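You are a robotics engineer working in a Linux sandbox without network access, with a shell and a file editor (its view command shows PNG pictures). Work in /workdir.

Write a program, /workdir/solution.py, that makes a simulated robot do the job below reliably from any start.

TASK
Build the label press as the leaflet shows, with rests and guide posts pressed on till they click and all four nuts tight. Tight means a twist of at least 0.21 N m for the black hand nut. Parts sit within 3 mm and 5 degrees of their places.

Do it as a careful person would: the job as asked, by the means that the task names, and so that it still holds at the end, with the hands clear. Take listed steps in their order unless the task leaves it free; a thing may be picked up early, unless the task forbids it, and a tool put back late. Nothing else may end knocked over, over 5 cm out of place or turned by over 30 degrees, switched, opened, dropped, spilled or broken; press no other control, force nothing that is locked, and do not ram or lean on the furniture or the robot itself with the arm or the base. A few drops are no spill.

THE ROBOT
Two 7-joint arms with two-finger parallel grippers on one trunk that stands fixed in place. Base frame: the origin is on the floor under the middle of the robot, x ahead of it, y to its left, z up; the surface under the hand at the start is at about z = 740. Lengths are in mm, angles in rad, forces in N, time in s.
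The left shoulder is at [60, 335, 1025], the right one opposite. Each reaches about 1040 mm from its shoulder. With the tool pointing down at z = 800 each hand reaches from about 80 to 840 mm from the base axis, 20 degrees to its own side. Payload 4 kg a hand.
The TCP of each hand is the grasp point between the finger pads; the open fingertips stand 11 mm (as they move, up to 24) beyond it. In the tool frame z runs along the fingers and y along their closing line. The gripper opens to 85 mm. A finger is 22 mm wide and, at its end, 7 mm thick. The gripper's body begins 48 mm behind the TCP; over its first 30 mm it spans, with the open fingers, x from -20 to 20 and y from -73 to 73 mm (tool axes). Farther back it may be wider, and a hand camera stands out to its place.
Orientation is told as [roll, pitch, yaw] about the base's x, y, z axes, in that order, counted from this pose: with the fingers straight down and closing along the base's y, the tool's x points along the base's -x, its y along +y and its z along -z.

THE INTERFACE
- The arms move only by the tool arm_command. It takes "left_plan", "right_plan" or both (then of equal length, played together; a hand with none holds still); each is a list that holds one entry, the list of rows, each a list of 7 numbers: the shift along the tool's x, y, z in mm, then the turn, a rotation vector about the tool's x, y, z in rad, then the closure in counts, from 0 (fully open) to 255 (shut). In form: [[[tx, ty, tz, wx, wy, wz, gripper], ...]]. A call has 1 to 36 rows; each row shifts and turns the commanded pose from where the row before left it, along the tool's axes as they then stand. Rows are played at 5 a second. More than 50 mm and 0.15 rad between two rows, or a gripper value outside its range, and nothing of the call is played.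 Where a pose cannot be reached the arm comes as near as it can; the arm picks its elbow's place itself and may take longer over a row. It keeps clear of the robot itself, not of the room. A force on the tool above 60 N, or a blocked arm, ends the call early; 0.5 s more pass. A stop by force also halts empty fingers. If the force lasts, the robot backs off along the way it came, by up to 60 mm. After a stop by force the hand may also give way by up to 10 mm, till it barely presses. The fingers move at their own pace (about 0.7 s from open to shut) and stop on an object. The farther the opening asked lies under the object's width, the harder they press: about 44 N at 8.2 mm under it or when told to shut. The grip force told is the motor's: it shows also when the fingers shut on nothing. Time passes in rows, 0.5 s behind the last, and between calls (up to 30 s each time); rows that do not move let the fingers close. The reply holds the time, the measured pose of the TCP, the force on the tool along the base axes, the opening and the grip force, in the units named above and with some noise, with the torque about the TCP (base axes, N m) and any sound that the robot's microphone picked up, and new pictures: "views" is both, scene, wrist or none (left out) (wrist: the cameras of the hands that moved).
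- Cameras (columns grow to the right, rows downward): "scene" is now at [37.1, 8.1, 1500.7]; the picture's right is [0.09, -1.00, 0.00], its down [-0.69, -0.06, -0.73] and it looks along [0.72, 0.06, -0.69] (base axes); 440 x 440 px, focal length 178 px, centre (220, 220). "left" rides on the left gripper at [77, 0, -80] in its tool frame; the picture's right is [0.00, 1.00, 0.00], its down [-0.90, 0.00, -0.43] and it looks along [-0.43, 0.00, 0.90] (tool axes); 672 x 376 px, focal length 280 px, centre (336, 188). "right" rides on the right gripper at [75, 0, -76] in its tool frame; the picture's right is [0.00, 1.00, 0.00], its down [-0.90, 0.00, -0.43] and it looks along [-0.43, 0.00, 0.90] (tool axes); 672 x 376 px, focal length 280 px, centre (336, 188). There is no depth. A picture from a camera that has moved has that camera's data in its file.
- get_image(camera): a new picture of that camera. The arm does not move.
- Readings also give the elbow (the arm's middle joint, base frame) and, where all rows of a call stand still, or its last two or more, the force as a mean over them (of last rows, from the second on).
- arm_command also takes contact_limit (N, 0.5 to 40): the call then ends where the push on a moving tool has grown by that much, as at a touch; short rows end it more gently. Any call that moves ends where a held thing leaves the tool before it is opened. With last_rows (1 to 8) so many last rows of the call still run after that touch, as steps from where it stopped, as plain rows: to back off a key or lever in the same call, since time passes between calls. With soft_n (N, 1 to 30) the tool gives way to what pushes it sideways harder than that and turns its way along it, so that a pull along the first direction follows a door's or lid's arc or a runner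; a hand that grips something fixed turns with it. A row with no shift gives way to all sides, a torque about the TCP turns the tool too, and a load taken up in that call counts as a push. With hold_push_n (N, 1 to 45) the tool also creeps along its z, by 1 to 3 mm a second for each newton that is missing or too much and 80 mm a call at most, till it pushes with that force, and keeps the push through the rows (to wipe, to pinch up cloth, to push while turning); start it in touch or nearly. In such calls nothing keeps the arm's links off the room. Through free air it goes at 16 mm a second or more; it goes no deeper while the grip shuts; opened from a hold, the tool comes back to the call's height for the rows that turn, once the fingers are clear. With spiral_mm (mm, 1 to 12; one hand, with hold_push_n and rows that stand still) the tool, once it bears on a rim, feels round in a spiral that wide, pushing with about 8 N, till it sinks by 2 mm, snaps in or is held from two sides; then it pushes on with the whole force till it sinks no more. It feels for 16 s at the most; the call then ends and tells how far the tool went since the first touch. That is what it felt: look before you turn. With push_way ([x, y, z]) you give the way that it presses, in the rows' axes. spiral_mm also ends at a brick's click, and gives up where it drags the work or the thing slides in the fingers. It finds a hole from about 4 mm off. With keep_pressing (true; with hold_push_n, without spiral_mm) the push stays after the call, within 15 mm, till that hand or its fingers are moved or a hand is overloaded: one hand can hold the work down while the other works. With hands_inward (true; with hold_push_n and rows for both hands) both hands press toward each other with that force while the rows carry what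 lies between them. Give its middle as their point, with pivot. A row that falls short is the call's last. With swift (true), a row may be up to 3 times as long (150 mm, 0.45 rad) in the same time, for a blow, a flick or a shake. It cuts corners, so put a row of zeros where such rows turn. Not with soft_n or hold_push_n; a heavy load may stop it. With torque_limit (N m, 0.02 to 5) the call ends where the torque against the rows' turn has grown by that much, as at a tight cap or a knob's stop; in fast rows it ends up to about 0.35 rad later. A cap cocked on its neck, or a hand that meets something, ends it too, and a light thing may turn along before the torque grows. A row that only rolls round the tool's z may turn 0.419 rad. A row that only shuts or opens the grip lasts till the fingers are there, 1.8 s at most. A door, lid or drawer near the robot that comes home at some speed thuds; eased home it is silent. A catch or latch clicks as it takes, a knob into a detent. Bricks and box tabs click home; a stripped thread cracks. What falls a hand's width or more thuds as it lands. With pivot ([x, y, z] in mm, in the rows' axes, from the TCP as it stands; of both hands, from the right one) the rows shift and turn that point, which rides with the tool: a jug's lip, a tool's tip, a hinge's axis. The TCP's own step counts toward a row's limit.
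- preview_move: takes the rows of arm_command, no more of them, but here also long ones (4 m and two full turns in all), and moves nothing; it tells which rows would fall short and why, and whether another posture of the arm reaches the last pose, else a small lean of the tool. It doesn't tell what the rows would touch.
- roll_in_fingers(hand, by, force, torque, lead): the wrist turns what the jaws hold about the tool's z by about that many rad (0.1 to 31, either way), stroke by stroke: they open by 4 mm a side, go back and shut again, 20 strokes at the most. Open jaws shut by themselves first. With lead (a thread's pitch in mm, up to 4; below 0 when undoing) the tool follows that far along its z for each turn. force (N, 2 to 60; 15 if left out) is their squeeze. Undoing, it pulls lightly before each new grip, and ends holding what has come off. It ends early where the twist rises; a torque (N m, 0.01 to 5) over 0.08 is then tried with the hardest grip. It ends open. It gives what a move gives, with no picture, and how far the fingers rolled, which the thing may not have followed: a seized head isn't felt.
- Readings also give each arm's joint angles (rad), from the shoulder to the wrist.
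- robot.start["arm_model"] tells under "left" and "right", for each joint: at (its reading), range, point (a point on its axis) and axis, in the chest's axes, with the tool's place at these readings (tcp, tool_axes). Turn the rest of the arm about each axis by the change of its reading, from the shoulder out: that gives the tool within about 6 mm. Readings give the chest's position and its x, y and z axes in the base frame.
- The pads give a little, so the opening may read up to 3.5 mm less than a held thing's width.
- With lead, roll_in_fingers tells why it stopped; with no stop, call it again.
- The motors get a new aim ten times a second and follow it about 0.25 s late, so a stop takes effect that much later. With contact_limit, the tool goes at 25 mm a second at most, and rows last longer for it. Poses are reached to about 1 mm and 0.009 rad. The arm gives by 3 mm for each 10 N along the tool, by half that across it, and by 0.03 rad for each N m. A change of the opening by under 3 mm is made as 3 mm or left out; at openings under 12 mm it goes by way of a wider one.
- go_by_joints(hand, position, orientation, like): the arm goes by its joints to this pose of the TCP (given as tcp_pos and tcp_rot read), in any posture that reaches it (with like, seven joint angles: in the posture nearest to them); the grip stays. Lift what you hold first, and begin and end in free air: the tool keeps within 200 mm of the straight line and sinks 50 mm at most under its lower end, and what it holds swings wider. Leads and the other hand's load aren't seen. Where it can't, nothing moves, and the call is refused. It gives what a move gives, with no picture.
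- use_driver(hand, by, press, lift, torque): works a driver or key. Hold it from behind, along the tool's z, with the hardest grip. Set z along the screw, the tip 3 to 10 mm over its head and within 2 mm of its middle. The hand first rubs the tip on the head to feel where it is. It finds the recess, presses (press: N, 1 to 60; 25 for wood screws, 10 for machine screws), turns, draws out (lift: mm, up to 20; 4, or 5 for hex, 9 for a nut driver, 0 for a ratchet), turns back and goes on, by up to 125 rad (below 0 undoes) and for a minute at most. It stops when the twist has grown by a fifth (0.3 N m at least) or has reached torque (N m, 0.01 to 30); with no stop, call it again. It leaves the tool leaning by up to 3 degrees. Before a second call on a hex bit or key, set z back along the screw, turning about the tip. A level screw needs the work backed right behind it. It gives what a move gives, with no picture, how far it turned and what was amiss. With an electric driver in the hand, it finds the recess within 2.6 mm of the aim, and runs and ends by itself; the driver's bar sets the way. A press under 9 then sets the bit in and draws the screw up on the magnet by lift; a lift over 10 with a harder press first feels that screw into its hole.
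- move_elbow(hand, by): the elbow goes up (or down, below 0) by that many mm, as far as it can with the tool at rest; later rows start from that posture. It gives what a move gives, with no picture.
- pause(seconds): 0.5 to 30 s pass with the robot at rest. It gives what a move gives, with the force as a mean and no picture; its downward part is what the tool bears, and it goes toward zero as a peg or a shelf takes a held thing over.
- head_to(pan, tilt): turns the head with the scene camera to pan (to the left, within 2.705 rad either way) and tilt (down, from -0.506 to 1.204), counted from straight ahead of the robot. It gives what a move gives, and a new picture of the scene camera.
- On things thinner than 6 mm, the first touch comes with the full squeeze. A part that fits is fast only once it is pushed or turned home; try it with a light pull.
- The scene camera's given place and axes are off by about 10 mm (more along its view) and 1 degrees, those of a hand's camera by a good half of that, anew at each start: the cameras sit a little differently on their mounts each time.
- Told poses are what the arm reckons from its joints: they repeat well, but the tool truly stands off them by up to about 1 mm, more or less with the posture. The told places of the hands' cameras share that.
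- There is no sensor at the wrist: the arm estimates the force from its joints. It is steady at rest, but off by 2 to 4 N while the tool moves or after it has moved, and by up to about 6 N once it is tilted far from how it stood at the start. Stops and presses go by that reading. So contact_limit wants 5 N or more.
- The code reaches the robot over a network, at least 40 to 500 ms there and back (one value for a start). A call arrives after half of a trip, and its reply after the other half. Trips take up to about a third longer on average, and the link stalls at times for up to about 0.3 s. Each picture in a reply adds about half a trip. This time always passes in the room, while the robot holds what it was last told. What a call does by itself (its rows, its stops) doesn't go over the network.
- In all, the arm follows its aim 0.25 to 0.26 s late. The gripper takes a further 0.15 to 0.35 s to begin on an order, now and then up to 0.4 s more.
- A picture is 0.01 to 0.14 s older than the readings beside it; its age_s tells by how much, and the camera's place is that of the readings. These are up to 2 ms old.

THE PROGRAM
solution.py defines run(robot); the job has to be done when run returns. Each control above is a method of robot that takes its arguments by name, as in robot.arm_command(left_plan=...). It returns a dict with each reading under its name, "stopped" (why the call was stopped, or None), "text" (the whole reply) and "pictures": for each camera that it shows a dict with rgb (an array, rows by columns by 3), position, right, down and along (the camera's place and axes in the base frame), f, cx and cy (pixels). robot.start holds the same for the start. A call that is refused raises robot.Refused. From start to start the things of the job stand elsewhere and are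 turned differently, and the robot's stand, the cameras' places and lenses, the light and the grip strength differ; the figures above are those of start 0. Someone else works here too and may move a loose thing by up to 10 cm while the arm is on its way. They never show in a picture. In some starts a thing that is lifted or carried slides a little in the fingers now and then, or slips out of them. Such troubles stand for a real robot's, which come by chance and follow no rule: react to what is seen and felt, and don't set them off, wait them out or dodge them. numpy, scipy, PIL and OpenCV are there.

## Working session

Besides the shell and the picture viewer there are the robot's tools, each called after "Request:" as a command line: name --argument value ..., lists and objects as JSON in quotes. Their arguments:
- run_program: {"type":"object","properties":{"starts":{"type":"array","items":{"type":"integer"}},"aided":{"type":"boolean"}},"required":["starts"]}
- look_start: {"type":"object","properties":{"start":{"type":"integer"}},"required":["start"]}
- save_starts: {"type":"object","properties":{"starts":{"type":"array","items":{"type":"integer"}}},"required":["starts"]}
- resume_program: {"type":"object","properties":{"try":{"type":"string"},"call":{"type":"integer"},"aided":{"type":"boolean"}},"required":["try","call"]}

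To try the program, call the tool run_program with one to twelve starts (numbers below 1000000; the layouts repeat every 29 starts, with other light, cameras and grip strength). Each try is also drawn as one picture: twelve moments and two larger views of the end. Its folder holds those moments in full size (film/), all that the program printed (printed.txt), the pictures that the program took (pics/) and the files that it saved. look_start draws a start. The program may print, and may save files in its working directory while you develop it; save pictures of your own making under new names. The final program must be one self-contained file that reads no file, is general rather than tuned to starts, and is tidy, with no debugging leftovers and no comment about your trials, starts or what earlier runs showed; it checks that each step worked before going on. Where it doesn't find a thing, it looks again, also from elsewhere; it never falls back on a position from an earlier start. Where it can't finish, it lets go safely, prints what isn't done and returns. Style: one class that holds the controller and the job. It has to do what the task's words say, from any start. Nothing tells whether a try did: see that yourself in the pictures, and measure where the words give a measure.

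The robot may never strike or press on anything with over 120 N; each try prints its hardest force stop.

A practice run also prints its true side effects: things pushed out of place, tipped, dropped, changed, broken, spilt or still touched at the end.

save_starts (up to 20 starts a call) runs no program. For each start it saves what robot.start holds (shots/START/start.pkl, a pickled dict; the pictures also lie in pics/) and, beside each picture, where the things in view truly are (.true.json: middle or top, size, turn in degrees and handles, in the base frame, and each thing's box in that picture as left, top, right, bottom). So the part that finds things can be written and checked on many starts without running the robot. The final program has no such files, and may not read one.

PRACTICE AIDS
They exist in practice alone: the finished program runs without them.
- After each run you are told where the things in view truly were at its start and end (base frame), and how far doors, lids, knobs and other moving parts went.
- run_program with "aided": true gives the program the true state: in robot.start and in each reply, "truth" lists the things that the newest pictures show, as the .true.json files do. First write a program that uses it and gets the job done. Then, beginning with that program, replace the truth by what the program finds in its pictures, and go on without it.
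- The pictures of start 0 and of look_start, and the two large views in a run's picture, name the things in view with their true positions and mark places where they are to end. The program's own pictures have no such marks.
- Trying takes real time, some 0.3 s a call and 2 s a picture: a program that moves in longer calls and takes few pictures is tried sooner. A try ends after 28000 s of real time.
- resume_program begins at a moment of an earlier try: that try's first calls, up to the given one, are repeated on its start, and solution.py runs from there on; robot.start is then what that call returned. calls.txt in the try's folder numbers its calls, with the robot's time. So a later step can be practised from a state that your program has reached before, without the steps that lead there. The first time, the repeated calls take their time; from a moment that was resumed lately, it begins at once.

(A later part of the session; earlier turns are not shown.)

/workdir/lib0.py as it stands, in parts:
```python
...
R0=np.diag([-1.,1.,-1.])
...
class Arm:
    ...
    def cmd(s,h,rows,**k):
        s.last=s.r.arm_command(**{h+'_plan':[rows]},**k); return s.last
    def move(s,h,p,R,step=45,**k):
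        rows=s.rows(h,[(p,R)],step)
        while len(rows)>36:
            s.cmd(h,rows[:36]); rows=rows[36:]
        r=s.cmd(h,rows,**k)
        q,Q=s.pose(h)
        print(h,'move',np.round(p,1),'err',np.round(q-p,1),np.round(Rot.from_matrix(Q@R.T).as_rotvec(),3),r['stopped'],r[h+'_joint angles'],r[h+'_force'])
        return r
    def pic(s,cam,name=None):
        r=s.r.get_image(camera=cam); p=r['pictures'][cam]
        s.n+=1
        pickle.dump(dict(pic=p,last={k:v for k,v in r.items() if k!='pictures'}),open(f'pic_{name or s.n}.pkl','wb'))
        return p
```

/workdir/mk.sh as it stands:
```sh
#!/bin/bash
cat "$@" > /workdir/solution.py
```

Request:
run_program --starts '[0]' --aided true

```text
start 0: the program ran to its end; ended at 54 s after 37 calls; force stops 0; side effects: none; picture: runs/004_start0/film.png
truly, at the start (base frame, mm): press board middle [798.0, -9.0, 776.0], turned -87.0 degrees; white platen middle [570.0, 260.0, 745.0], turned -80.0 degrees; hinge bar middle [847.0, -337.0, 759.0], turned -88.0 degrees; printing screen middle [776.0, 325.0, 750.0], turned -88.0 degrees; brass strip middle [595.0, -4.0, 745.0], turned -66.0 degrees; blue bearing block middle [738.0, -208.0, 750.0], turned -88.0 degrees; yellow bearing top middle [764.0, -330.0, 747.0], turned -100.0 degrees; blue bearing block middle [751.0, -278.0, 750.0], turned -84.0 degrees; yellow bearing top middle [715.0, -399.0, 747.0], turned -83.0 degrees; red rubber rest middle [568.0, 344.0, 746.0], turned -73.0 degrees; red rubber rest middle [618.0, 365.0, 746.0], turned -102.0 degrees; white guide post middle [591.0, 153.0, 755.0], turned -108.0 degrees; white guide post middle [552.0, -130.0, 755.0], turned -68.0 degrees; black hand nut middle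 [606.0, -203.0, 748.0], turned -77.0 degrees; black hand nut middle [677.0, -271.0, 748.0], turned -92.0 degrees; black hand nut middle [685.0, -327.0, 748.0], turned -108.0 degrees
truly, at the end (base frame, mm): press board middle [798.0, -9.0, 776.0], turned -87.0 degrees; white platen middle [570.0, 260.0, 745.0], turned -80.0 degrees; hinge bar middle [847.0, -337.0, 759.0], turned -88.0 degrees; printing screen middle [776.0, 325.0, 750.0], turned -88.0 degrees; brass strip middle [595.0, -4.0, 745.0], turned -66.0 degrees; blue bearing block middle [738.0, -208.0, 750.0], turned -88.0 degrees; yellow bearing top middle [764.0, -330.0, 747.0], turned -100.0 degrees; blue bearing block middle [751.0, -278.0, 750.0], turned -84.0 degrees; yellow bearing top middle [715.0, -399.0, 747.0], turned -83.0 degrees; white guide post middle [591.0, 153.0, 755.0], turned -108.0 degrees; white guide post middle [552.0, -130.0, 755.0], turned -68.0 degrees; black hand nut middle [606.0, -203.0, 748.0], turned -77.0 degrees; black hand nut middle [677.0, -271.0, 748.0], turned -92.0 degrees; black hand nut middle [685.0, -327.0, 748.0], turned -108.0 degrees; black hand nut middle [631.0, -387.0, 748.0], turned -63.0 degrees; red ink tub middle [1110.0, -550.0, 779.0], turned -66.0 degrees
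.7, -0.173, 1.178, 1.019, 0.48, 2.044] [2.8, -1.1, 0.5]
left move [ 850    0 1090] err [-0.7 -0.7 -0.5] [0.005 0.002 0.001] None [0.487, 0.852, -0.185, 0.878, 0.993, 0.723, 2.059] [2.0, -1.5, -1.5]
left move [ 850 -100 1090] err [ 0.7 -0.2  0.5] [-0.003 -0.    -0.   ] None [0.642, 1.082, -0.215, 0.393, 0.935, 0.962, 2.21] [2.9, -1.4, 0.2]
left move [ 850 -100  990] err [0.4 0.2 1.3] [-0.001 -0.002  0.   ] None [0.651, 1.096, -0.103, 0.668, 1.026, 0.757, 1.927] [1.8, -2.2, -0.9]
left move [850   0 990] err [-0.1 -0.6 -0.6] [-0.001 -0.002  0.   ] None [0.553, 0.92, -0.007, 1.052, 1.124, 0.52, 1.754] [2.8, -2.0, 0.4]
left move [850 120 990] err [-0.2  0.4  0. ] [-0.001 -0.002 -0.001] None [0.445, 0.792, 0.133, 1.325, 1.267, 0.251, 1.607] [2.2, -2.3, -0.1]
left move [ 600  200 1050] err [0.8 0.6 0.9] [ 0.003  0.009 -0.001] None [-0.087, 0.726, -0.777, 0.953, 0.482, 1.627, 2.621] [0.0, -1.4, -1.3]
left move [780   0 950] err [-82.7  91.2  46.5] [ 0.    -0.005  0.   ] None [0.354, 1.18, -0.625, 0.026, 0.621, 1.936, 2.772] [1.4, 0.4, -0.4]
left move [720   0 870] err [-16.4  58.5  78.5] [ 0.002 -0.005  0.   ] None [0.396, 1.251, -0.614, 0.019, 0.613, 1.869, 2.733] [-0.2, 0.2, -1.0]
left move [820   0 900] err [-114.6   57.1   46.5] [-0.002 -0.011 -0.   ] None [0.398, 1.255, -0.613, 0.019, 0.613, 1.862, 2.733] [0.4, 0.2, -0.2]
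left move [780 300 950] err [-30.2 -90.2  -2.2] [-0.002 -0.009 -0.   ] None [0.168, 1.248, -0.538, 0.026, 0.534, 1.862, 2.96] [0.1, 0.7, -0.7]
left move [600 300 900] err [ 1.1 -1.2  0. ] [ 0.002 -0.004  0.   ] None [-0.283, 0.764, -0.634, 1.361, 0.464, 1.161, 2.742] [0.4, -0.1, -0.5]
left move [600   0 900] err [-0.1  1.1  2. ] [-0.005  0.003  0.002] None [0.326, 0.962, -0.586, 0.911, 0.475, 1.379, 2.354] [-0.3, 0.7, -0.4]
left move [ 450  450 1050] err [-0.3 -0.9 -1.2] [ 0.001  0.001 -0.   ] None [-1.026, 0.435, -1.087, 1.539, 0.389, 1.403, 3.054] [-0.1, 1.6, 0.7]
right move [ 800 -300  950] err [-49.8 -22.   13.7] [-0.002 -0.005 -0.   ] None [-0.047, 1.215, -1.208, 0.166, 1.161, 1.859, 3.028] [-0.7, 0.0, -0.1]
right move [ 740 -300  850] err [-0.2  1.1  0.7] [0.    0.003 0.   ] None [-0.209, 1.299, -1.257, 0.646, 1.157, 1.609, 2.744] [-1.2, 0.8, -0.6]
right move [ 620 -250  850] err [-0.3  0.  -0.7] [ 0.002  0.002 -0.   ] None [-0.386, 1.171, -1.307, 1.306, 1.112, 1.442, 2.306] [2.1, 0.9, 0.3]
right move [ 850 -300  870] err [-69.2  14.5  -5.6] [ 0.003 -0.007  0.002] None [0.058, 1.375, -0.935, 0.021, 0.93, 1.745, 3.067] [-0.9, 1.5, 1.1]
```

```bash
cd /workdir; ls -R runs/004_start0 | head -80; cat runs/004_start0/printed.txt | head -40; cat runs/004_start0/calls.txt | head
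```

```text
runs/004_start0:
calls.txt
film
film.png
pic_1.pkl
pic_10.pkl
pic_11.pkl
pic_12.pkl
pic_13.pkl
pic_14.pkl
pic_15.pkl
pic_16.pkl
pic_17.pkl
pic_2.pkl
pic_3.pkl
pic_4.pkl
pic_5.pkl
pic_6.pkl
pic_7.pkl
pic_8.pkl
pic_9.pkl
pics
printed.txt
solution.py

runs/004_start0/film:
00_0s.png
01_5s.png
02_11s.png
03_16s.png
04_22s.png
05_28s.png
06_28s.png
07_34s.png
08_41s.png
09_48s.png
10_54s.png
11_54s.png

runs/004_start0/pics:
000_left.json
000_left.png
000_right.json
000_right.png
000_scene.json
000_scene.png
004_left.json
004_left.png
006_left.json
006_left.png
008_left.json
008_left.png
011_left.json
011_left.png
013_left.json
013_left.png
016_left.json
016_left.png
018_left.json
018_left.png
022_left.json
022_left.png
024_left.json
024_left.png
027_left.json
027_left.png
029_left.json
029_left.png
032_left.json
032_left.png
034_left.json
034_left.png
038_right.json
038_right.png
041_right.json
041_right.png
043_right.json
043_right.png
046_right.json
046_right.png
[[-0.54030231  0.          0.84147098]
 [ 0.          1.          0.        ]
 [-0.84147098  0.         -0.54030231]]
right move [ 450 -450 1050] err [0.8 0.9 0.8] [0.    0.002 0.   ] None [-1.103, 0.548, -1.316, 1.529, 0.531, 1.477, 2.913] [-0.8, 1.4, -1.4]
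left move [ 750   60 1050] err [-0.4  0.4  0.4] [0.001 0.005 0.004] None [0.585, 0.59, 0.042, 1.496, 1.271, 0.466, 1.559] [1.1, -3.0, -0.1]
time_s: 5.3
left_tcp_pos: [749.6, 60.4, 1050.4]
left_tcp_rot: [0.002, -0.995, 0.002]
left_force: [1.1, -3.0, -0.1]
left_torque: [0.17, -0.04, 0.57]
left_opening: 85.1
left_gripper_force: 0.1
left_joint angles: [0.585, 0.59, 0.042, 1.496, 1.271, 0.466, 1.559]
left_elbow: [257.9, 205.0, 1374.2]
right_tcp_pos: [450.7, -449.1, 1050.8]
right_tcp_rot: [0.0, 0.002, 0.0]
right_force: [-1.1, 0.8, -0.2]
right_torque: [-0.14, -0.09, -0.01]
right_opening: 85.1
right_gripper_force: 0.0
right_joint angles: [-1.103, 0.548, -1.316, 1.531, 0.531, 1.475, 2.915]
right_elbow: [147.1, -525.1, 1386.8]
left joints allow a turn about the tool's z of: [1.571, -6.283]
chest position: [-0.3, 0.0, 1024.7]
chest axes: [[1.0, 0.0, 0.0], [0.0, 1.0, 0.0], [0.0, 0.0, 1.0]]
head pan, tilt: [0.087, 0.757]
left move [ 850  120 1090] err [0.2 0.  0.2] [-0.004 -0.007 -0.004] None [0.286, 0.7, -0.173, 1.178, 1.019, 0.48, 2.044] [2.8, -1.1, 0.5]
left move [ 850    0 1090] err [-0.7 -0.7 -0.5] [0.005 0.002 0.001] None [0.487, 0.852, -0.185, 0.878, 0.993, 0.723, 2.059] [2.0, -1.5, -1.5]
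left move [ 850 -100 1090] err [ 0.7 -0.2  0.5] [-0.003 -0.    -0.   ] None [0.642, 1.082, -0.215, 0.393, 0.935, 0.962, 2.21] [2.9, -1.4, 0.2]
left move [ 850 -100  990] err [0.4 0.2 1.3] [-0.001 -0.002  0.   ] None [0.651, 1.096, -0.103, 0.668, 1.026, 0.757, 1.927] [1.8, -2.2, -0.9]
left move [850   0 990] err [-0.1 -0.6 -0.6] [-0.001 -0.002  0.   ] None [0.553, 0.92, -0.007, 1.052, 1.124, 0.52, 1.754] [2.8, -2.0, 0.4]
left move [850 120 990] err [-0.2  0.4  0. ] [-0.001 -0.002 -0.001] None [0.445, 0.792, 0.133, 1.325, 1.267, 0.251, 1.607] [2.2, -2.3, -0.1]
left move [ 600  200 1050] err [0.8 0.6 0.9] [ 0.003  0.009 -0.001] None [-0.087, 0.726, -0.777, 0.953, 0.482, 1.627, 2.621] [0.0, -1.4, -1.3]
left move [780   0 950] err [-82.7  91.2  46.5] [ 0.    -0.005  0.   ] None [0.354, 1.18, -0.625, 0.026, 0.621, 1.936, 2.772] [1.4, 0.4, -0.4]
left move [720   0 870] err [-16.4  58.5  78.5] [ 0.002 -0.005  0.   ] None [0.396, 1.251, -0.614, 0.019, 0.613, 1.869, 2.733] [-0.2, 0.2, -1.0]
left move [820   0 900] err [-114.6   57.1   46.5] [-0.002 -0.011 -0.   ] None [0.398, 1.255, -0.613, 0.019, 0.613, 1.862, 2.733] [0.4, 0.2, -0.2]
left move [780 300 950] err [-30.2 -90.2  -2.2] [-0.002 -0.009 -0.   ] None [0.168, 1.248, -0.538, 0.026, 0.534, 1.862, 2.96] [0.1, 0.7, -0.7]
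left move [600 300 900] err [ 1.1 -1.2  0. ] [ 0.002 -0.004  0.   ] None [-0.283, 0.764, -0.634, 1.361, 0.464, 1.161, 2.742] [0.4, -0.1, -0.5]
left move [600   0 900] err [-0.1  1.1  2. ] [-0.005  0.003  0.002] None [0.326, 0.962, -0.586, 0.911, 0.475, 1.379, 2.354] [-0.3, 0.7, -0.4]
left move [ 450  450 1050] err [-0.3 -0.9 -1.2] [ 0.001  0.001 -0.   ] None [-1.026, 0.435, -1.087, 1.539, 0.389, 1.403, 3.054] [-0.1, 1.6, 0.7]
1 2.6 s arm_command
2 5.3 s arm_command
3 5.5 s get_image
4 7.1 s arm_command
5 7.4 s get_image
6 9.2 s arm_command
7 9.5 s get_image
8 11.1 s arm_command
9 11.4 s get_image
10 13.7 s arm_command
```

View /workdir/runs/004_start0/film.png

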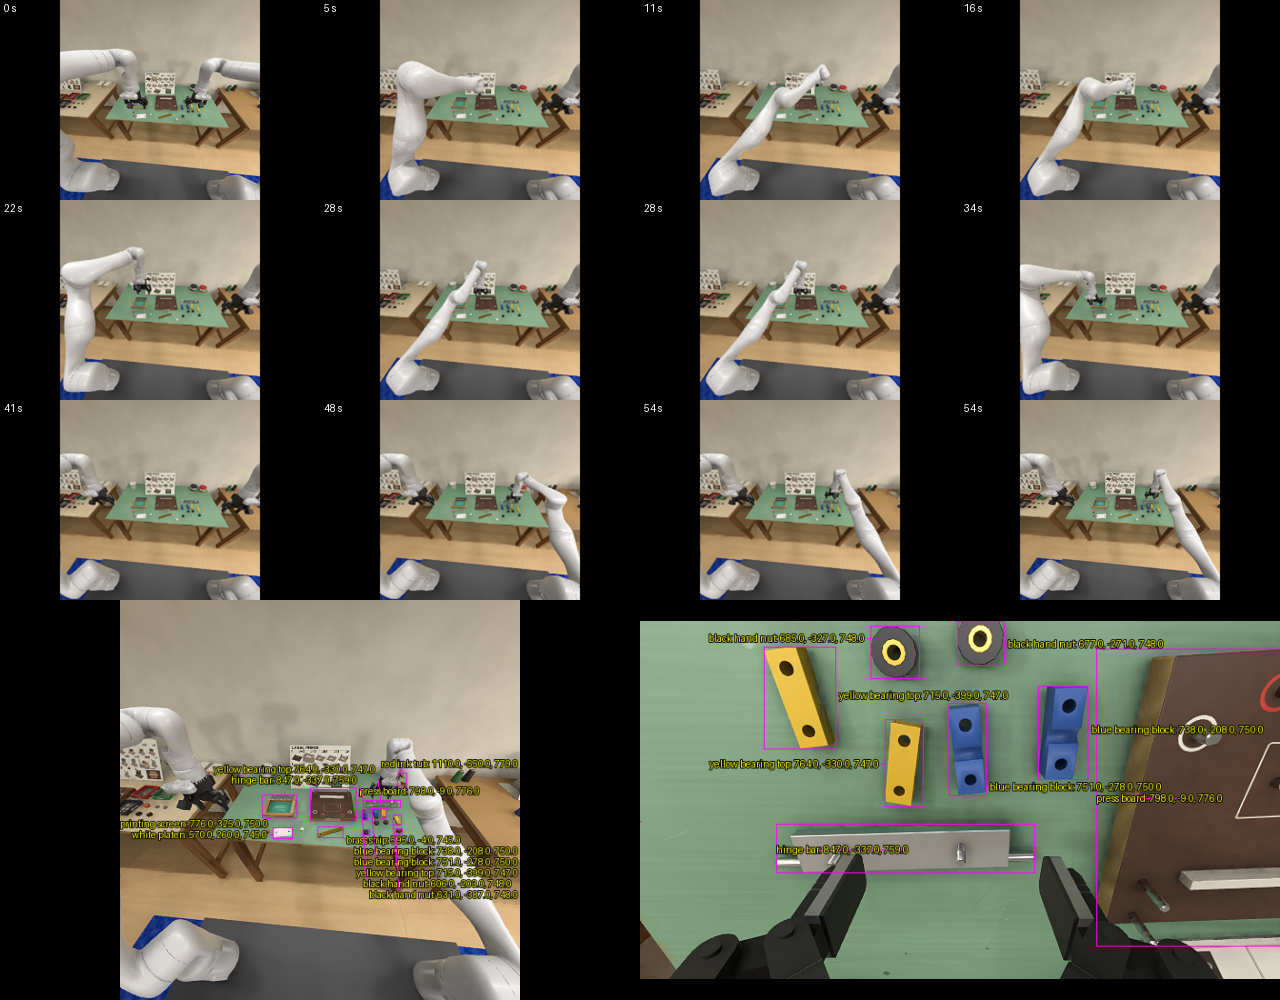

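```bash
cd /workdir; mkdir -p v; python3 -c "
import cv2,numpy as np
d='runs/004_start0/pics/'
ims=[cv2.rotate(cv2.imread(d+f'{n:03d}_left.png'),cv2.ROTATE_180) for n in (4,6,8,11,13,16,18)]
ims.append(ims[0]*0)
cv2.imwrite('v/a.png',np.vstack([np.hstack(ims[i:i+2]) for i in range(0,8,2)]))
"
```

```text
(no output)
```

View /workdir/v/a.png

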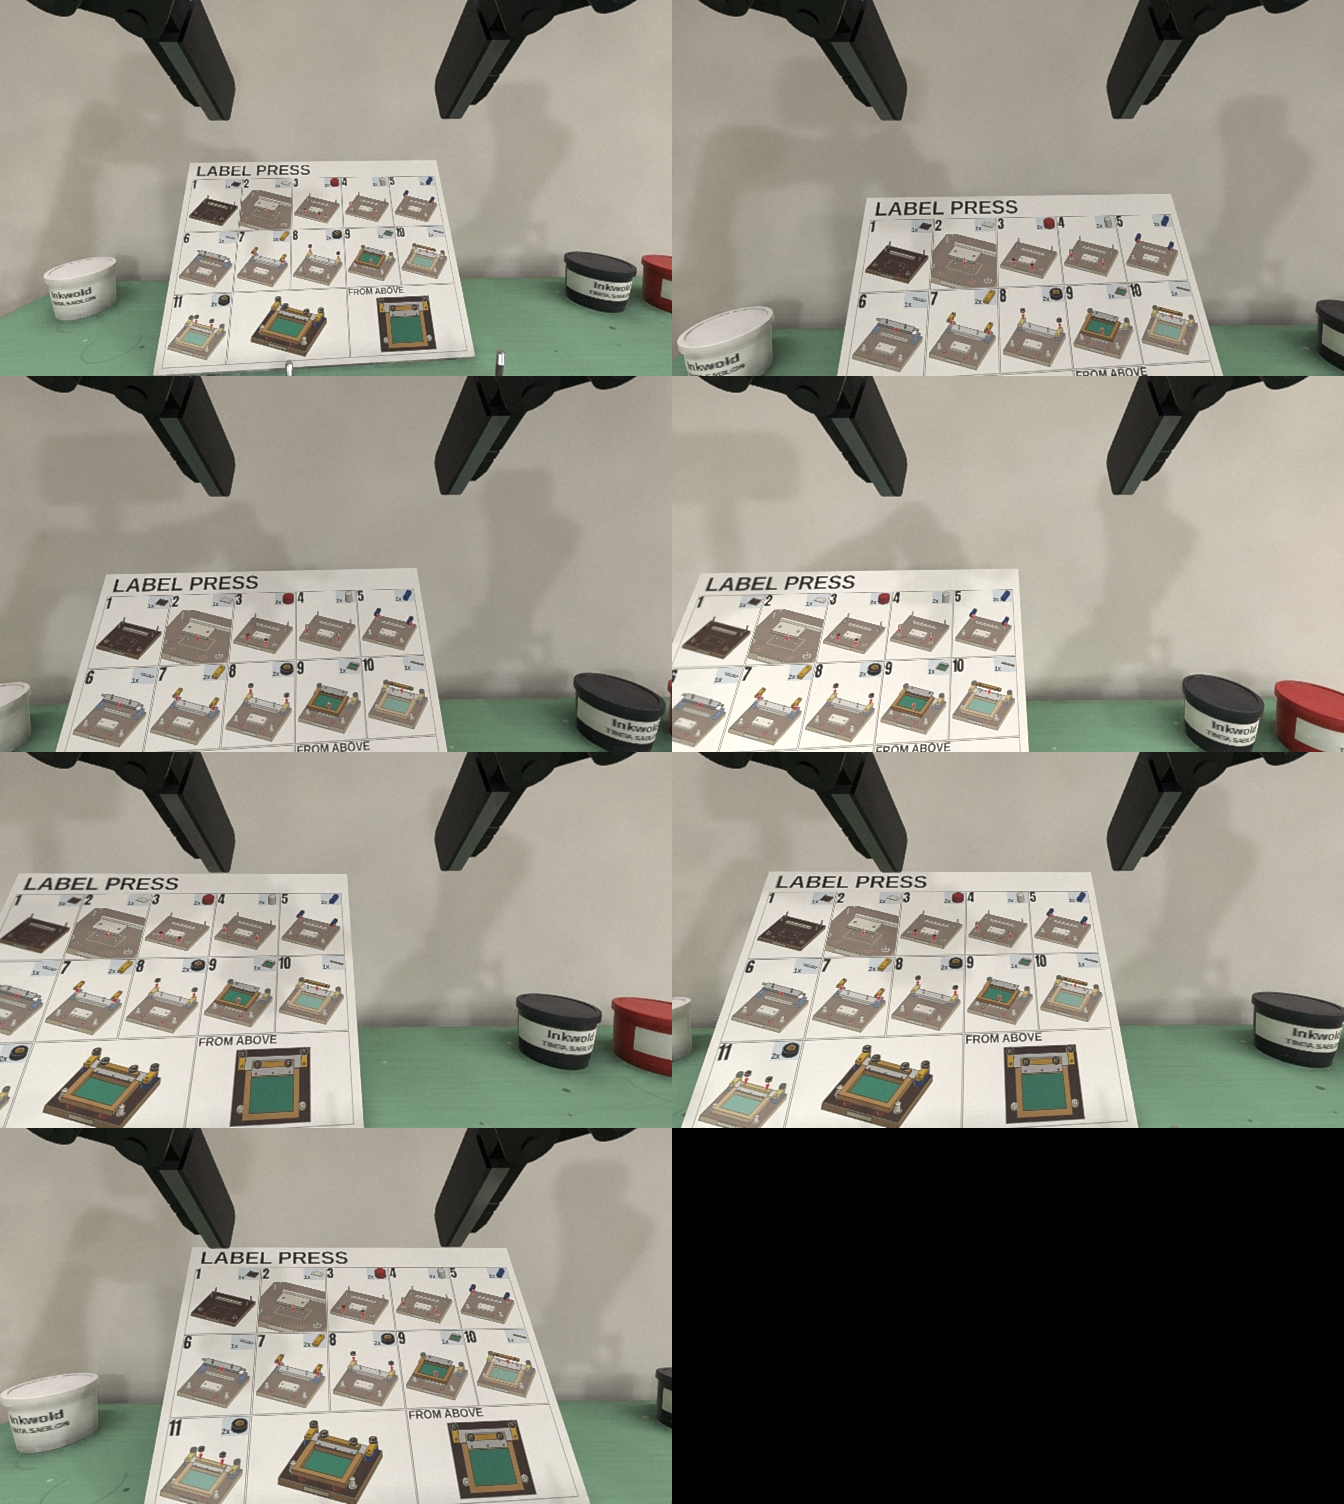

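```bash
cd /workdir; python3 -c "
import cv2,numpy as np
d='runs/004_start0/pics/'
ims=[cv2.rotate(cv2.imread(d+f'{n}.png'),cv2.ROTATE_180) for n in ('022_left','024_left','027_left','029_left','032_left','034_left','038_right','041_right','043_right','046_right')]
cv2.imwrite('v/a.png',np.vstack([np.hstack(ims[i:i+2]) for i in range(0,10,2)]))
"
```

```text
(no output)
```

View /workdir/v/a.png

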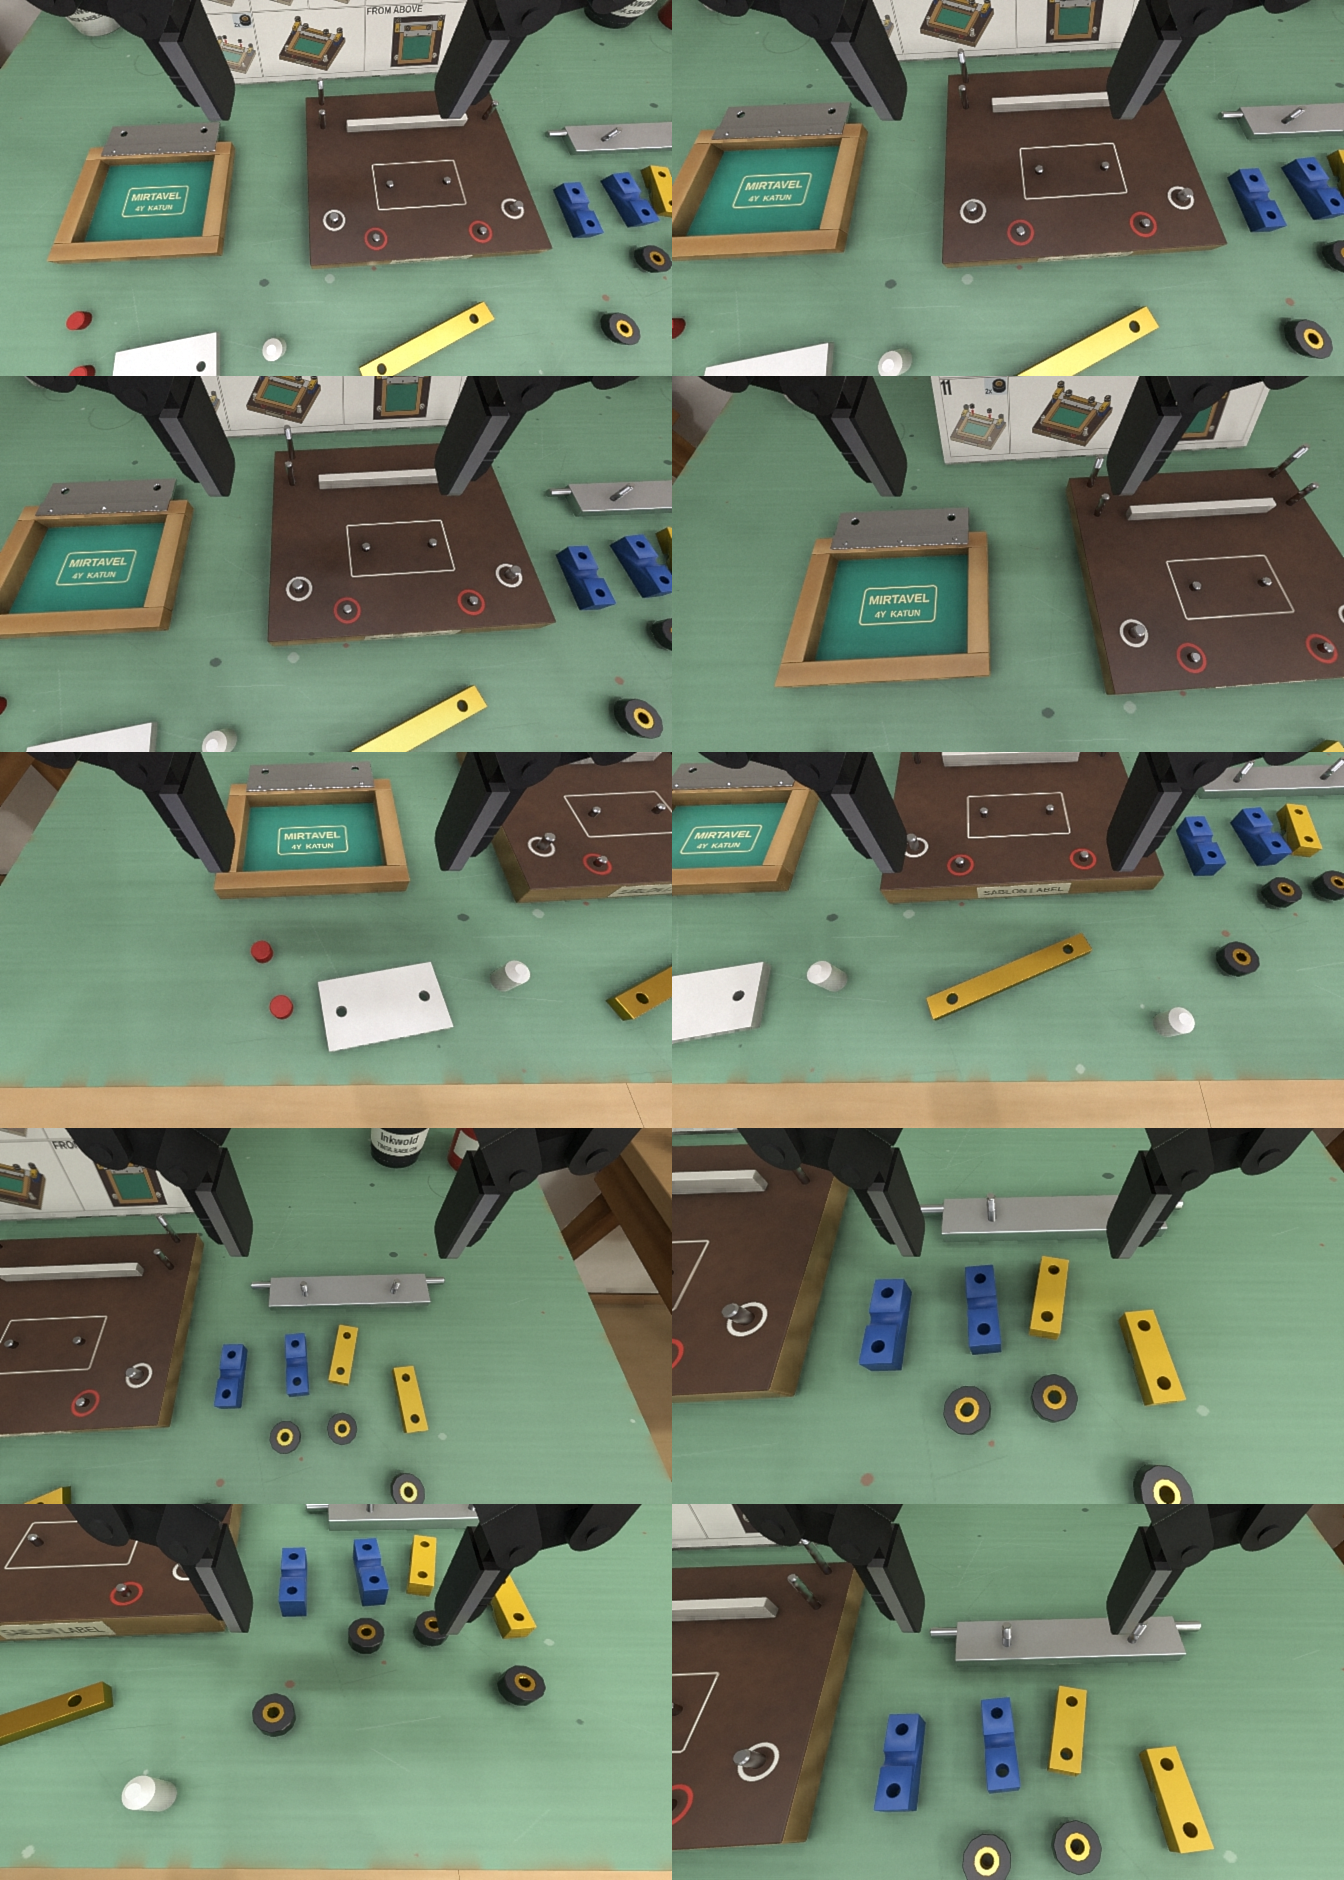

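```bash
cd /workdir; cat >> lib0.py <<'E'
def ori(az,tilt,spin=0.0):
    return Rot.from_euler('z',az).as_matrix()@Rot.from_euler('y',-tilt).as_matrix()@np.diag([1.,-1.,-1.])@Rot.from_euler('z',spin).as_matrix()
def flip(a,h,p):
    sg=-1 if h=='left' else 1
    wp=[(p,R0@Rot.from_euler('z',sg*t).as_matrix()) for t in (0,1.5,np.pi)]
    rows=a.rows(h,wp)
    while rows:
        a.cmd(h,rows[:36]); rows=rows[36:]
    print(a.last[h+'_joint angles'])
def cam_at(a,h,c,R,name=None):
    p=np.array(c,float)-R@np.array([77,0,-80.])
    a.move(h,p,R); return a.pic(h,name)
E
cat > e2.py <<'E'
def run(robot):
    a=Arm(robot)
    d=np.radians
    flip(a,'right',(450,-400,1000))
    flip(a,'left',(450,300,1000))
    h='left'
    for c in [(930,80,1020),(930,-50,1020),(900,-50,950),(900,80,950)]:
        cam_at(a,h,c,ori(d(-15),d(72)))
    a.move(h,(750,100,950),ori(d(-15),d(45)))
    for c,az,t in [((800,0,1020),-20,45),((850,90,950),-15,35),((740,70,930),-15,25),((750,-60,930),-25,35),((790,320,980),0,25),((850,320,900),0,30),((600,300,900),0,25),((600,80,900),0,25)]:
        cam_at(a,h,c,ori(d(az),d(t)))
    a.move(h,(450,400,1000),ori(0,0))
    h='right'
    for c,az,t in [((800,0,1020),20,45),((870,-100,960),15,40),((740,-70,930),15,25),((860,-330,930),0,35),((800,-220,860),-10,55),((750,-250,890),0,25),((750,-370,890),0,25),((620,-200,890),0,25)]:
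        cam_at(a,h,c,ori(d(az),d(t)))
E
./mk.sh lib0.py e2.py
cat > geo.py <<'E'
import numpy as np, json, pickle, cv2
def ray(p,u,v):
    d=np.array(p['along'])+np.array(p['right'])*(u-p['cx'])/p['f']+np.array(p['down'])*(v-p['cy'])/p['f']
    return np.array(p['position'],float),d
def onz(p,u,v,z):
    o,d=ray(p,u,v); return o+d*(z-o[2])/d[2]
def proj(p,X):
    X=np.asarray(X,float)-np.array(p['position']); z=X@np.array(p['along'])
    return np.stack([p['cx']+p['f']*(X@np.array(p['right']))/z,p['cy']+p['f']*(X@np.array(p['down']))/z],-1)
def tri(obs):
    A=np.zeros((3,3));b=np.zeros(3)
    for p,u,v in obs:
        o,d=ray(p,u,v); d/=np.linalg.norm(d); M=np.eye(3)-np.outer(d,d); A+=M;b+=M@o
    return np.linalg.solve(A,b)
E
python3 -c "
from geo import *
L=lambda n: json.load(open(f'runs/004_start0/pics/{n:03d}_left.json'))
f=lambda u,v:(672-u,376-v)
print(tri([(L(4),*f(191,163)),(L(18),*f(192,1247-1128)),(L(16),*f(769-672,872-752))]))
print(tri([(L(4),*f(437,160)),(L(18),*f(507,1248-1128)),(L(16),*f(1091-672,872-752))]))
print(onz(L(4),*f(475,357),740))
"
```

```text
[1105.93474601  302.55118911 1009.28241605]
[1137.6827862  -115.75976639 1012.49312736]
[1003.41130281 -134.40017702  740.        ]
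```

```bash
cd /workdir; python3 - <<'E'
s=open('e2.py').read()
s=s.replace("""    for c in [(930,80,1020),(930,-50,1020),(900,-50,950),(900,80,950)]:
        cam_at(a,h,c,ori(d(-15),d(72)))
""","""    for c,t in [((930,190,1000),85),((945,20,1000),85),((925,20,935),72),((915,180,935),72)]:
        cam_at(a,h,c,ori(d(0),d(t)))
""")
open('e2.py','w').write(s)
E
./mk.sh lib0.py e2.py
cat > mont.py <<'E'
import sys,cv2,numpy as np,pickle
def load(d,n): return pickle.load(open(f'{d}/pic_{n}.pkl','rb'))['pic']
if __name__=='__main__':
    d=sys.argv[1]; sc=float(sys.argv[2]); cols=int(sys.argv[3])
    ims=[]
    for n in sys.argv[4:]:
        im=np.ascontiguousarray(load(d,n)['rgb'][...,::-1]); im=cv2.resize(im,None,fx=sc,fy=sc,interpolation=cv2.INTER_CUBIC if sc>1 else cv2.INTER_AREA)
        cv2.putText(im,n,(5,15),0,0.5,(0,255,255),1); ims.append(im)
    while len(ims)%cols: ims.append(ims[0]*0)
    cv2.imwrite('v/a.png',np.vstack([np.hstack(ims[i:i+cols]) for i in range(0,len(ims),cols)]))
E
```

```text
(no output)
```

Request:
run_program --starts '[0]'

```text
start 0: the program ran to its end; ended at 72 s after 44 calls; force stops 0; side effects: none; picture: runs/005_start0/film.png
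truly, at the start (base frame, mm): press board middle [798.0, -9.0, 776.0], turned -87.0 degrees; white platen middle [570.0, 260.0, 745.0], turned -80.0 degrees; hinge bar middle [847.0, -337.0, 759.0], turned -88.0 degrees; printing screen middle [776.0, 325.0, 750.0], turned -88.0 degrees; brass strip middle [595.0, -4.0, 745.0], turned -66.0 degrees; blue bearing block middle [738.0, -208.0, 750.0], turned -88.0 degrees; yellow bearing top middle [764.0, -330.0, 747.0], turned -100.0 degrees; blue bearing block middle [751.0, -278.0, 750.0], turned -84.0 degrees; yellow bearing top middle [715.0, -399.0, 747.0], turned -83.0 degrees; red rubber rest middle [568.0, 344.0, 746.0], turned -73.0 degrees; red rubber rest middle [618.0, 365.0, 746.0], turned -102.0 degrees; white guide post middle [591.0, 153.0, 755.0], turned -108.0 degrees; white guide post middle [552.0, -130.0, 755.0], turned -68.0 degrees; black hand nut middle [606.0, -203.0, 748.0], turned -77.0 degrees; black hand nut middle [677.0, -271.0, 748.0], turned -92.0 degrees; black hand nut middle [685.0, -327.0, 748.0], turned -108.0 degrees
truly, at the end (base frame, mm): press board middle [798.0, -9.0, 776.0], turned -87.0 degrees; white platen middle [570.0, 260.0, 745.0], turned -80.0 degrees; hinge bar middle [848.0, -336.0, 759.0], turned -88.0 degrees; printing screen middle [776.0, 325.0, 750.0], turned -88.0 degrees; brass strip middle [595.0, -4.0, 745.0], turned -66.0 degrees; blue bearing block middle [726.0, -213.0, 750.0], turned -88.0 degrees; yellow bearing top middle [764.0, -330.0, 747.0], turned -100.0 degrees; blue bearing block middle [686.0, -295.0, 750.0], turned -84.0 degrees; yellow bearing top middle [715.0, -399.0, 747.0], turned -83.0 degrees; white guide post middle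 [591.0, 153.0, 755.0], turned -108.0 degrees; white guide post middle [552.0, -130.0, 755.0], turned -68.0 degrees; black hand nut middle [606.0, -203.0, 748.0], turned -77.0 degrees; black hand nut middle [670.0, -270.0, 748.0], turned -101.0 degrees; black hand nut middle [685.0, -327.0, 748.0], turned -108.0 degrees; black hand nut middle [631.0, -387.0, 748.0], turned -63.0 degrees
 [ 8.02e+02 -7.00e-01  9.09e+02] err [-1.3  1.1 -0.6] [0. 0. 0.] None [0.569, 0.887, 0.253, 1.248, -0.394, 0.253, 0.204] [2.2, -1.4, -1.0]
left move [833.4  94.4 840.3] err [-0.3 -1.9 -1.1] [-0.001  0.001 -0.007] None [0.414, 1.019, 0.251, 1.073, -0.382, 0.471, 0.211] [1.2, -1.5, -1.5]
left move [705.2  79.3 825. ] err [1.1 0.5 0.7] [0.002 0.001 0.007] None [0.574, 0.866, 0.328, 1.395, -0.386, 0.499, 0.145] [1.7, -1.5, -1.3]
left move [734.4 -52.7 820.3] err [-1.  -0.9 -0.1] [ 0.003  0.003 -0.002] None [0.665, 0.976, 0.253, 1.25, -0.374, 0.342, 0.168] [1.6, -0.8, -0.8]
left move [754. 320. 875.] err [ 0.6  0.2 -1.2] [-0.009  0.    -0.005] None [0.171, 0.796, 0.298, 1.354, -0.393, 0.604, 0.276] [0.4, -1.7, -0.4]
left move [823.3 320.  792.2] err [-0.4  0.8  0.2] [ 0.003 -0.     0.006] None [0.136, 1.016, 0.25, 1.21, -0.431, 0.433, 0.283] [2.4, -1.1, 0.4]
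left move [564. 300. 795.] err [-0.3  1.1  0.3] [ 0.002 -0.002  0.002] None [0.101, 0.632, 0.035, 2.101, -0.422, -0.031, 0.347] [0.9, -2.1, -0.5]
left move [564.  80. 795.] err [-0.9 -1.3 -0.2] [ 0.004  0.002 -0.003] None [0.981, 0.791, 0.593, 1.859, -0.658, 0.265, 0.002] [1.1, -1.8, -0.1]
left move [ 450  400 1000] err [ 0.8  1.3 -1.7] [-0.007 -0.     0.   ] None [0.457, 0.321, 0.859, 1.737, -0.265, 1.204, 0.475] [0.2, -0.5, -1.0]
right move [8.02e+02 7.00e-01 9.09e+02] err [ 2.  -3.2 -0.5] [-0.005 -0.001 -0.008] None [0.38, 0.894, -0.122, 1.225, 0.588, 0.281, -0.581] [-0.9, 2.7, -1.6]
right move [ 862.7 -102.   849.2] err [-0.2  2.8  0.6] [-0.001 -0.002  0.005] None [0.171, 1.054, -0.269, 1.04, 0.548, 0.4, -0.389] [0.3, 1.1, -0.4]
right move [705.2 -79.3 825. ] err [ 0.7 -0.4 -0.7] [0.004 0.002 0.003] None [0.246, 0.878, -0.267, 1.382, 0.517, 0.513, -0.515] [0.5, 1.5, -1.2]
right move [ 842.8 -330.   820.3] err [-1.4  1.3  0.7] [-0.    -0.003 -0.006] None [-0.108, 0.997, -0.225, 1.216, 0.489, 0.356, -0.37] [-0.2, 1.2, -1.4]
right move [ 821.  -223.7  751. ] err [ 1.1 -1.6  5.1] [-0.001  0.002  0.003] None [0.695, 1.251, 0.744, 1.525, 0.087, -0.283, -0.96] [0.3, -1.2, 5.3]
right move [ 714. -250.  785.] err [-1.7 -0.1 -5.9] [-0.    -0.002 -0.004] None [0.086, 0.874, -0.108, 1.557, 0.483, 0.311, -0.574] [0.7, 1.3, 0.2]
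right move [ 714. -370.  785.] err [0.1 0.2 0. ] [ 0.002 -0.002  0.006] None [-0.234, 0.876, -0.26, 1.559, 0.497, 0.318, -0.328] [-0.5, 1.2, -0.5]
right move [ 584. -200.  785.] err [ 1.3 -0.3  0.9] [-0.002  0.    -0.002] None [0.44, 0.703, 0.176, 1.969, 0.384, 0.07, -0.71] [0.4, -0.5, -1.3]
```

```bash
cd /workdir; python3 mont.py runs/005_start0 1.5 2 1 2 4 3; head -8 runs/005_start0/printed.txt
```

```text
[-0.517, 0.291, -0.435, 1.7, 0.127, 1.182, 0.051]
[0.138, 0.244, 0.082, 1.73, -0.023, 1.171, -0.047]
left move [1003.   190.   916.3] err [0.1 1.9 1.2] [ 0.     0.001 -0.003] None [0.457, 1.351, 0.641, 0.974, -0.405, -0.489, -0.297] [2.7, -3.5, 2.0]
left move [1018.    20.   916.3] err [ 1.5 -0.5  0.5] [ 0.002 -0.003  0.005] None [0.52, 1.555, 0.539, 0.326, -1.693, -0.391, 1.072] [1.4, -3.9, 0.8]
left move [977.3  20.  837. ] err [-0.4  0.1  1.2] [-0.002 -0.005 -0.   ] None [0.583, 1.457, 0.469, 0.628, -1.674, -0.297, 1.045] [2.9, -3.1, 1.2]
left move [967.3 180.  837. ] err [ 0.2  0.4 -1.3] [ 0.001  0.005 -0.004] None [0.297, 1.274, 0.143, 1.056, -0.469, -0.44, 0.218] [3.2, -3.2, 1.7]
left move [750 100 950] err [ 1.3 -0.8  0.7] [-0.    -0.004  0.006] None [0.489, 0.663, 0.227, 1.559, -0.401, 0.155, 0.262] [1.6, -1.4, -1.2]
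left move [ 8.02e+02 -7.00e-01  9.09e+02] err [-1.3  1.1 -0.6] [0. 0. 0.] None [0.569, 0.887, 0.253, 1.248, -0.394, 0.253, 0.204] [2.2, -1.4, -1.0]
```

View /workdir/v/a.png

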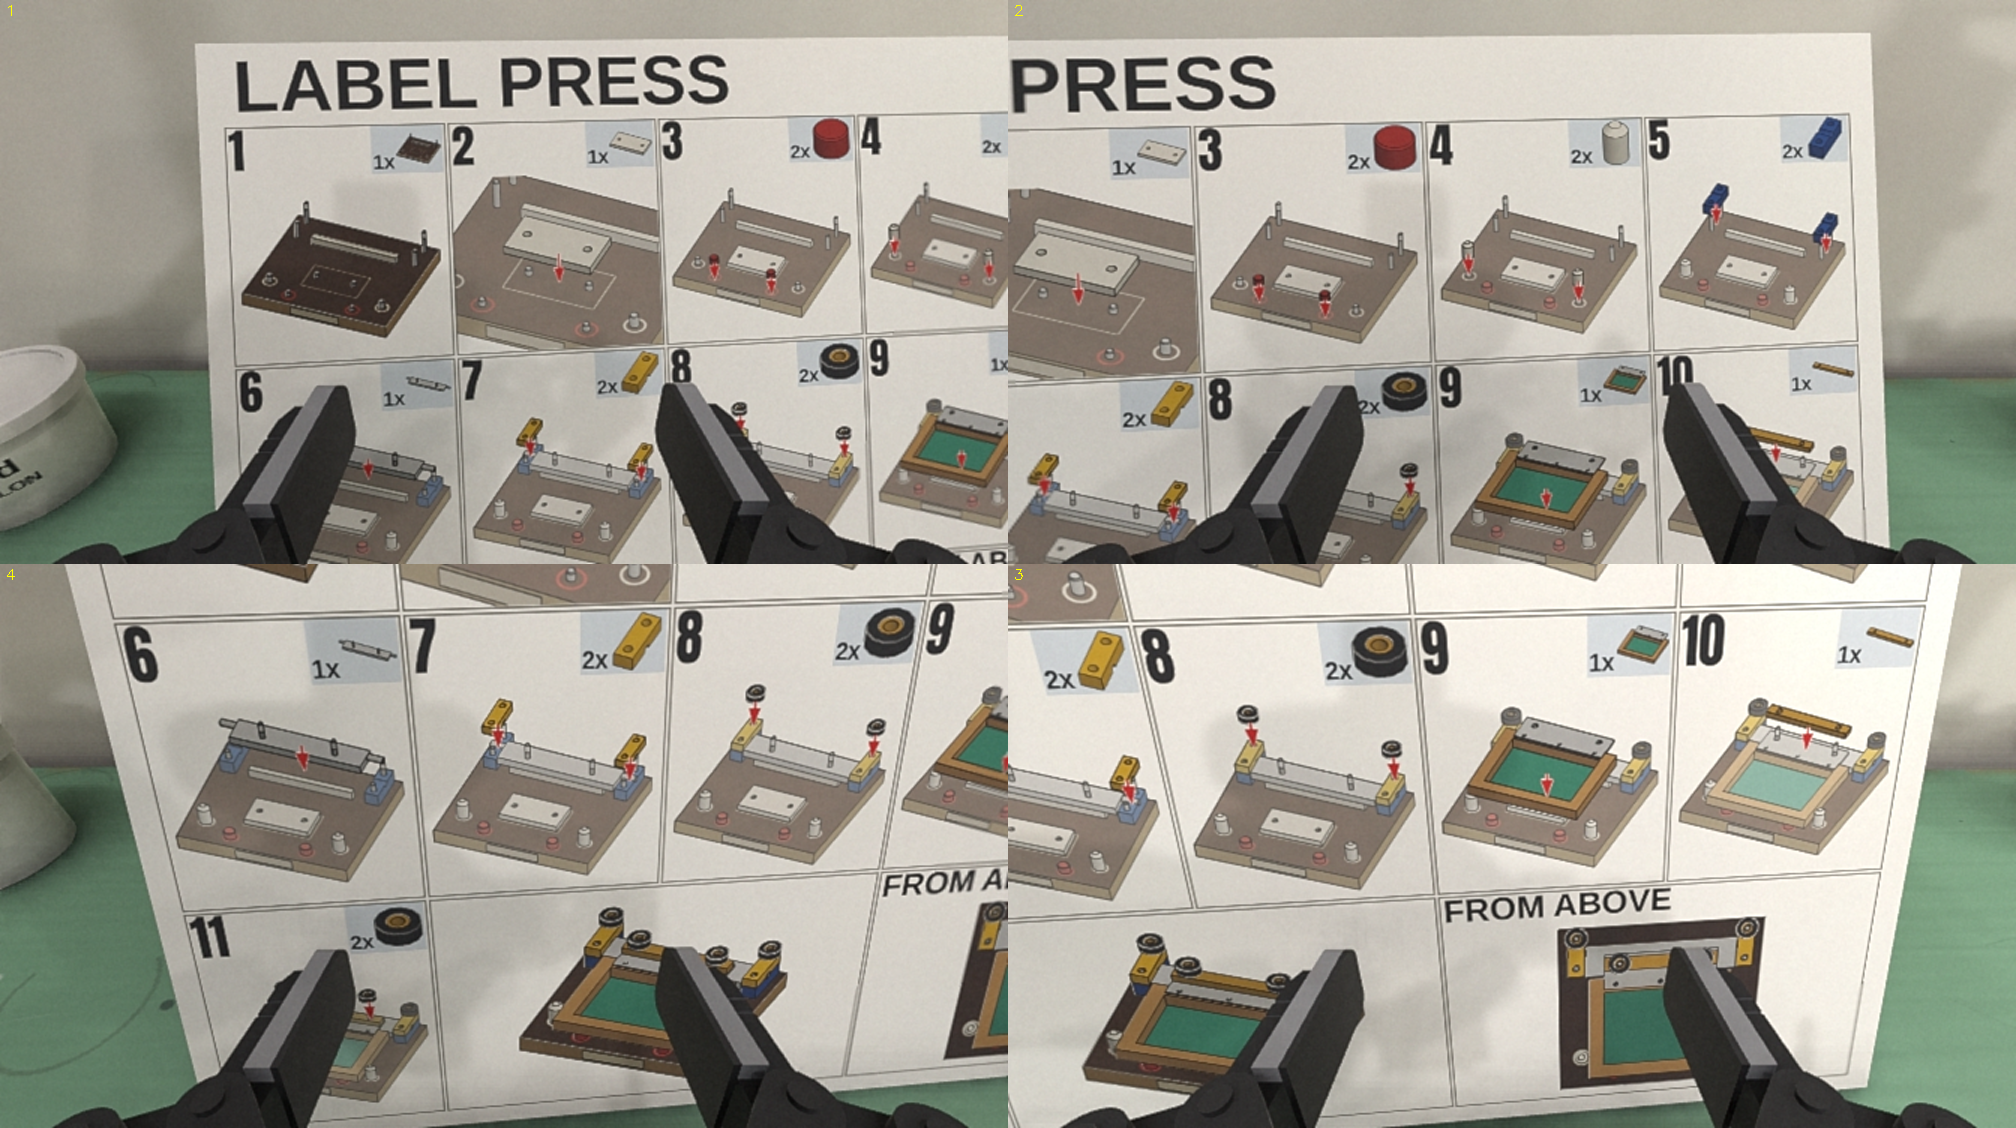

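```bash
cd /workdir; python3 mont.py runs/005_start0 1 3 5 6 7 8 9 10 11 12 13 14 15 16 17 18 19
```

```text
(no output)
```

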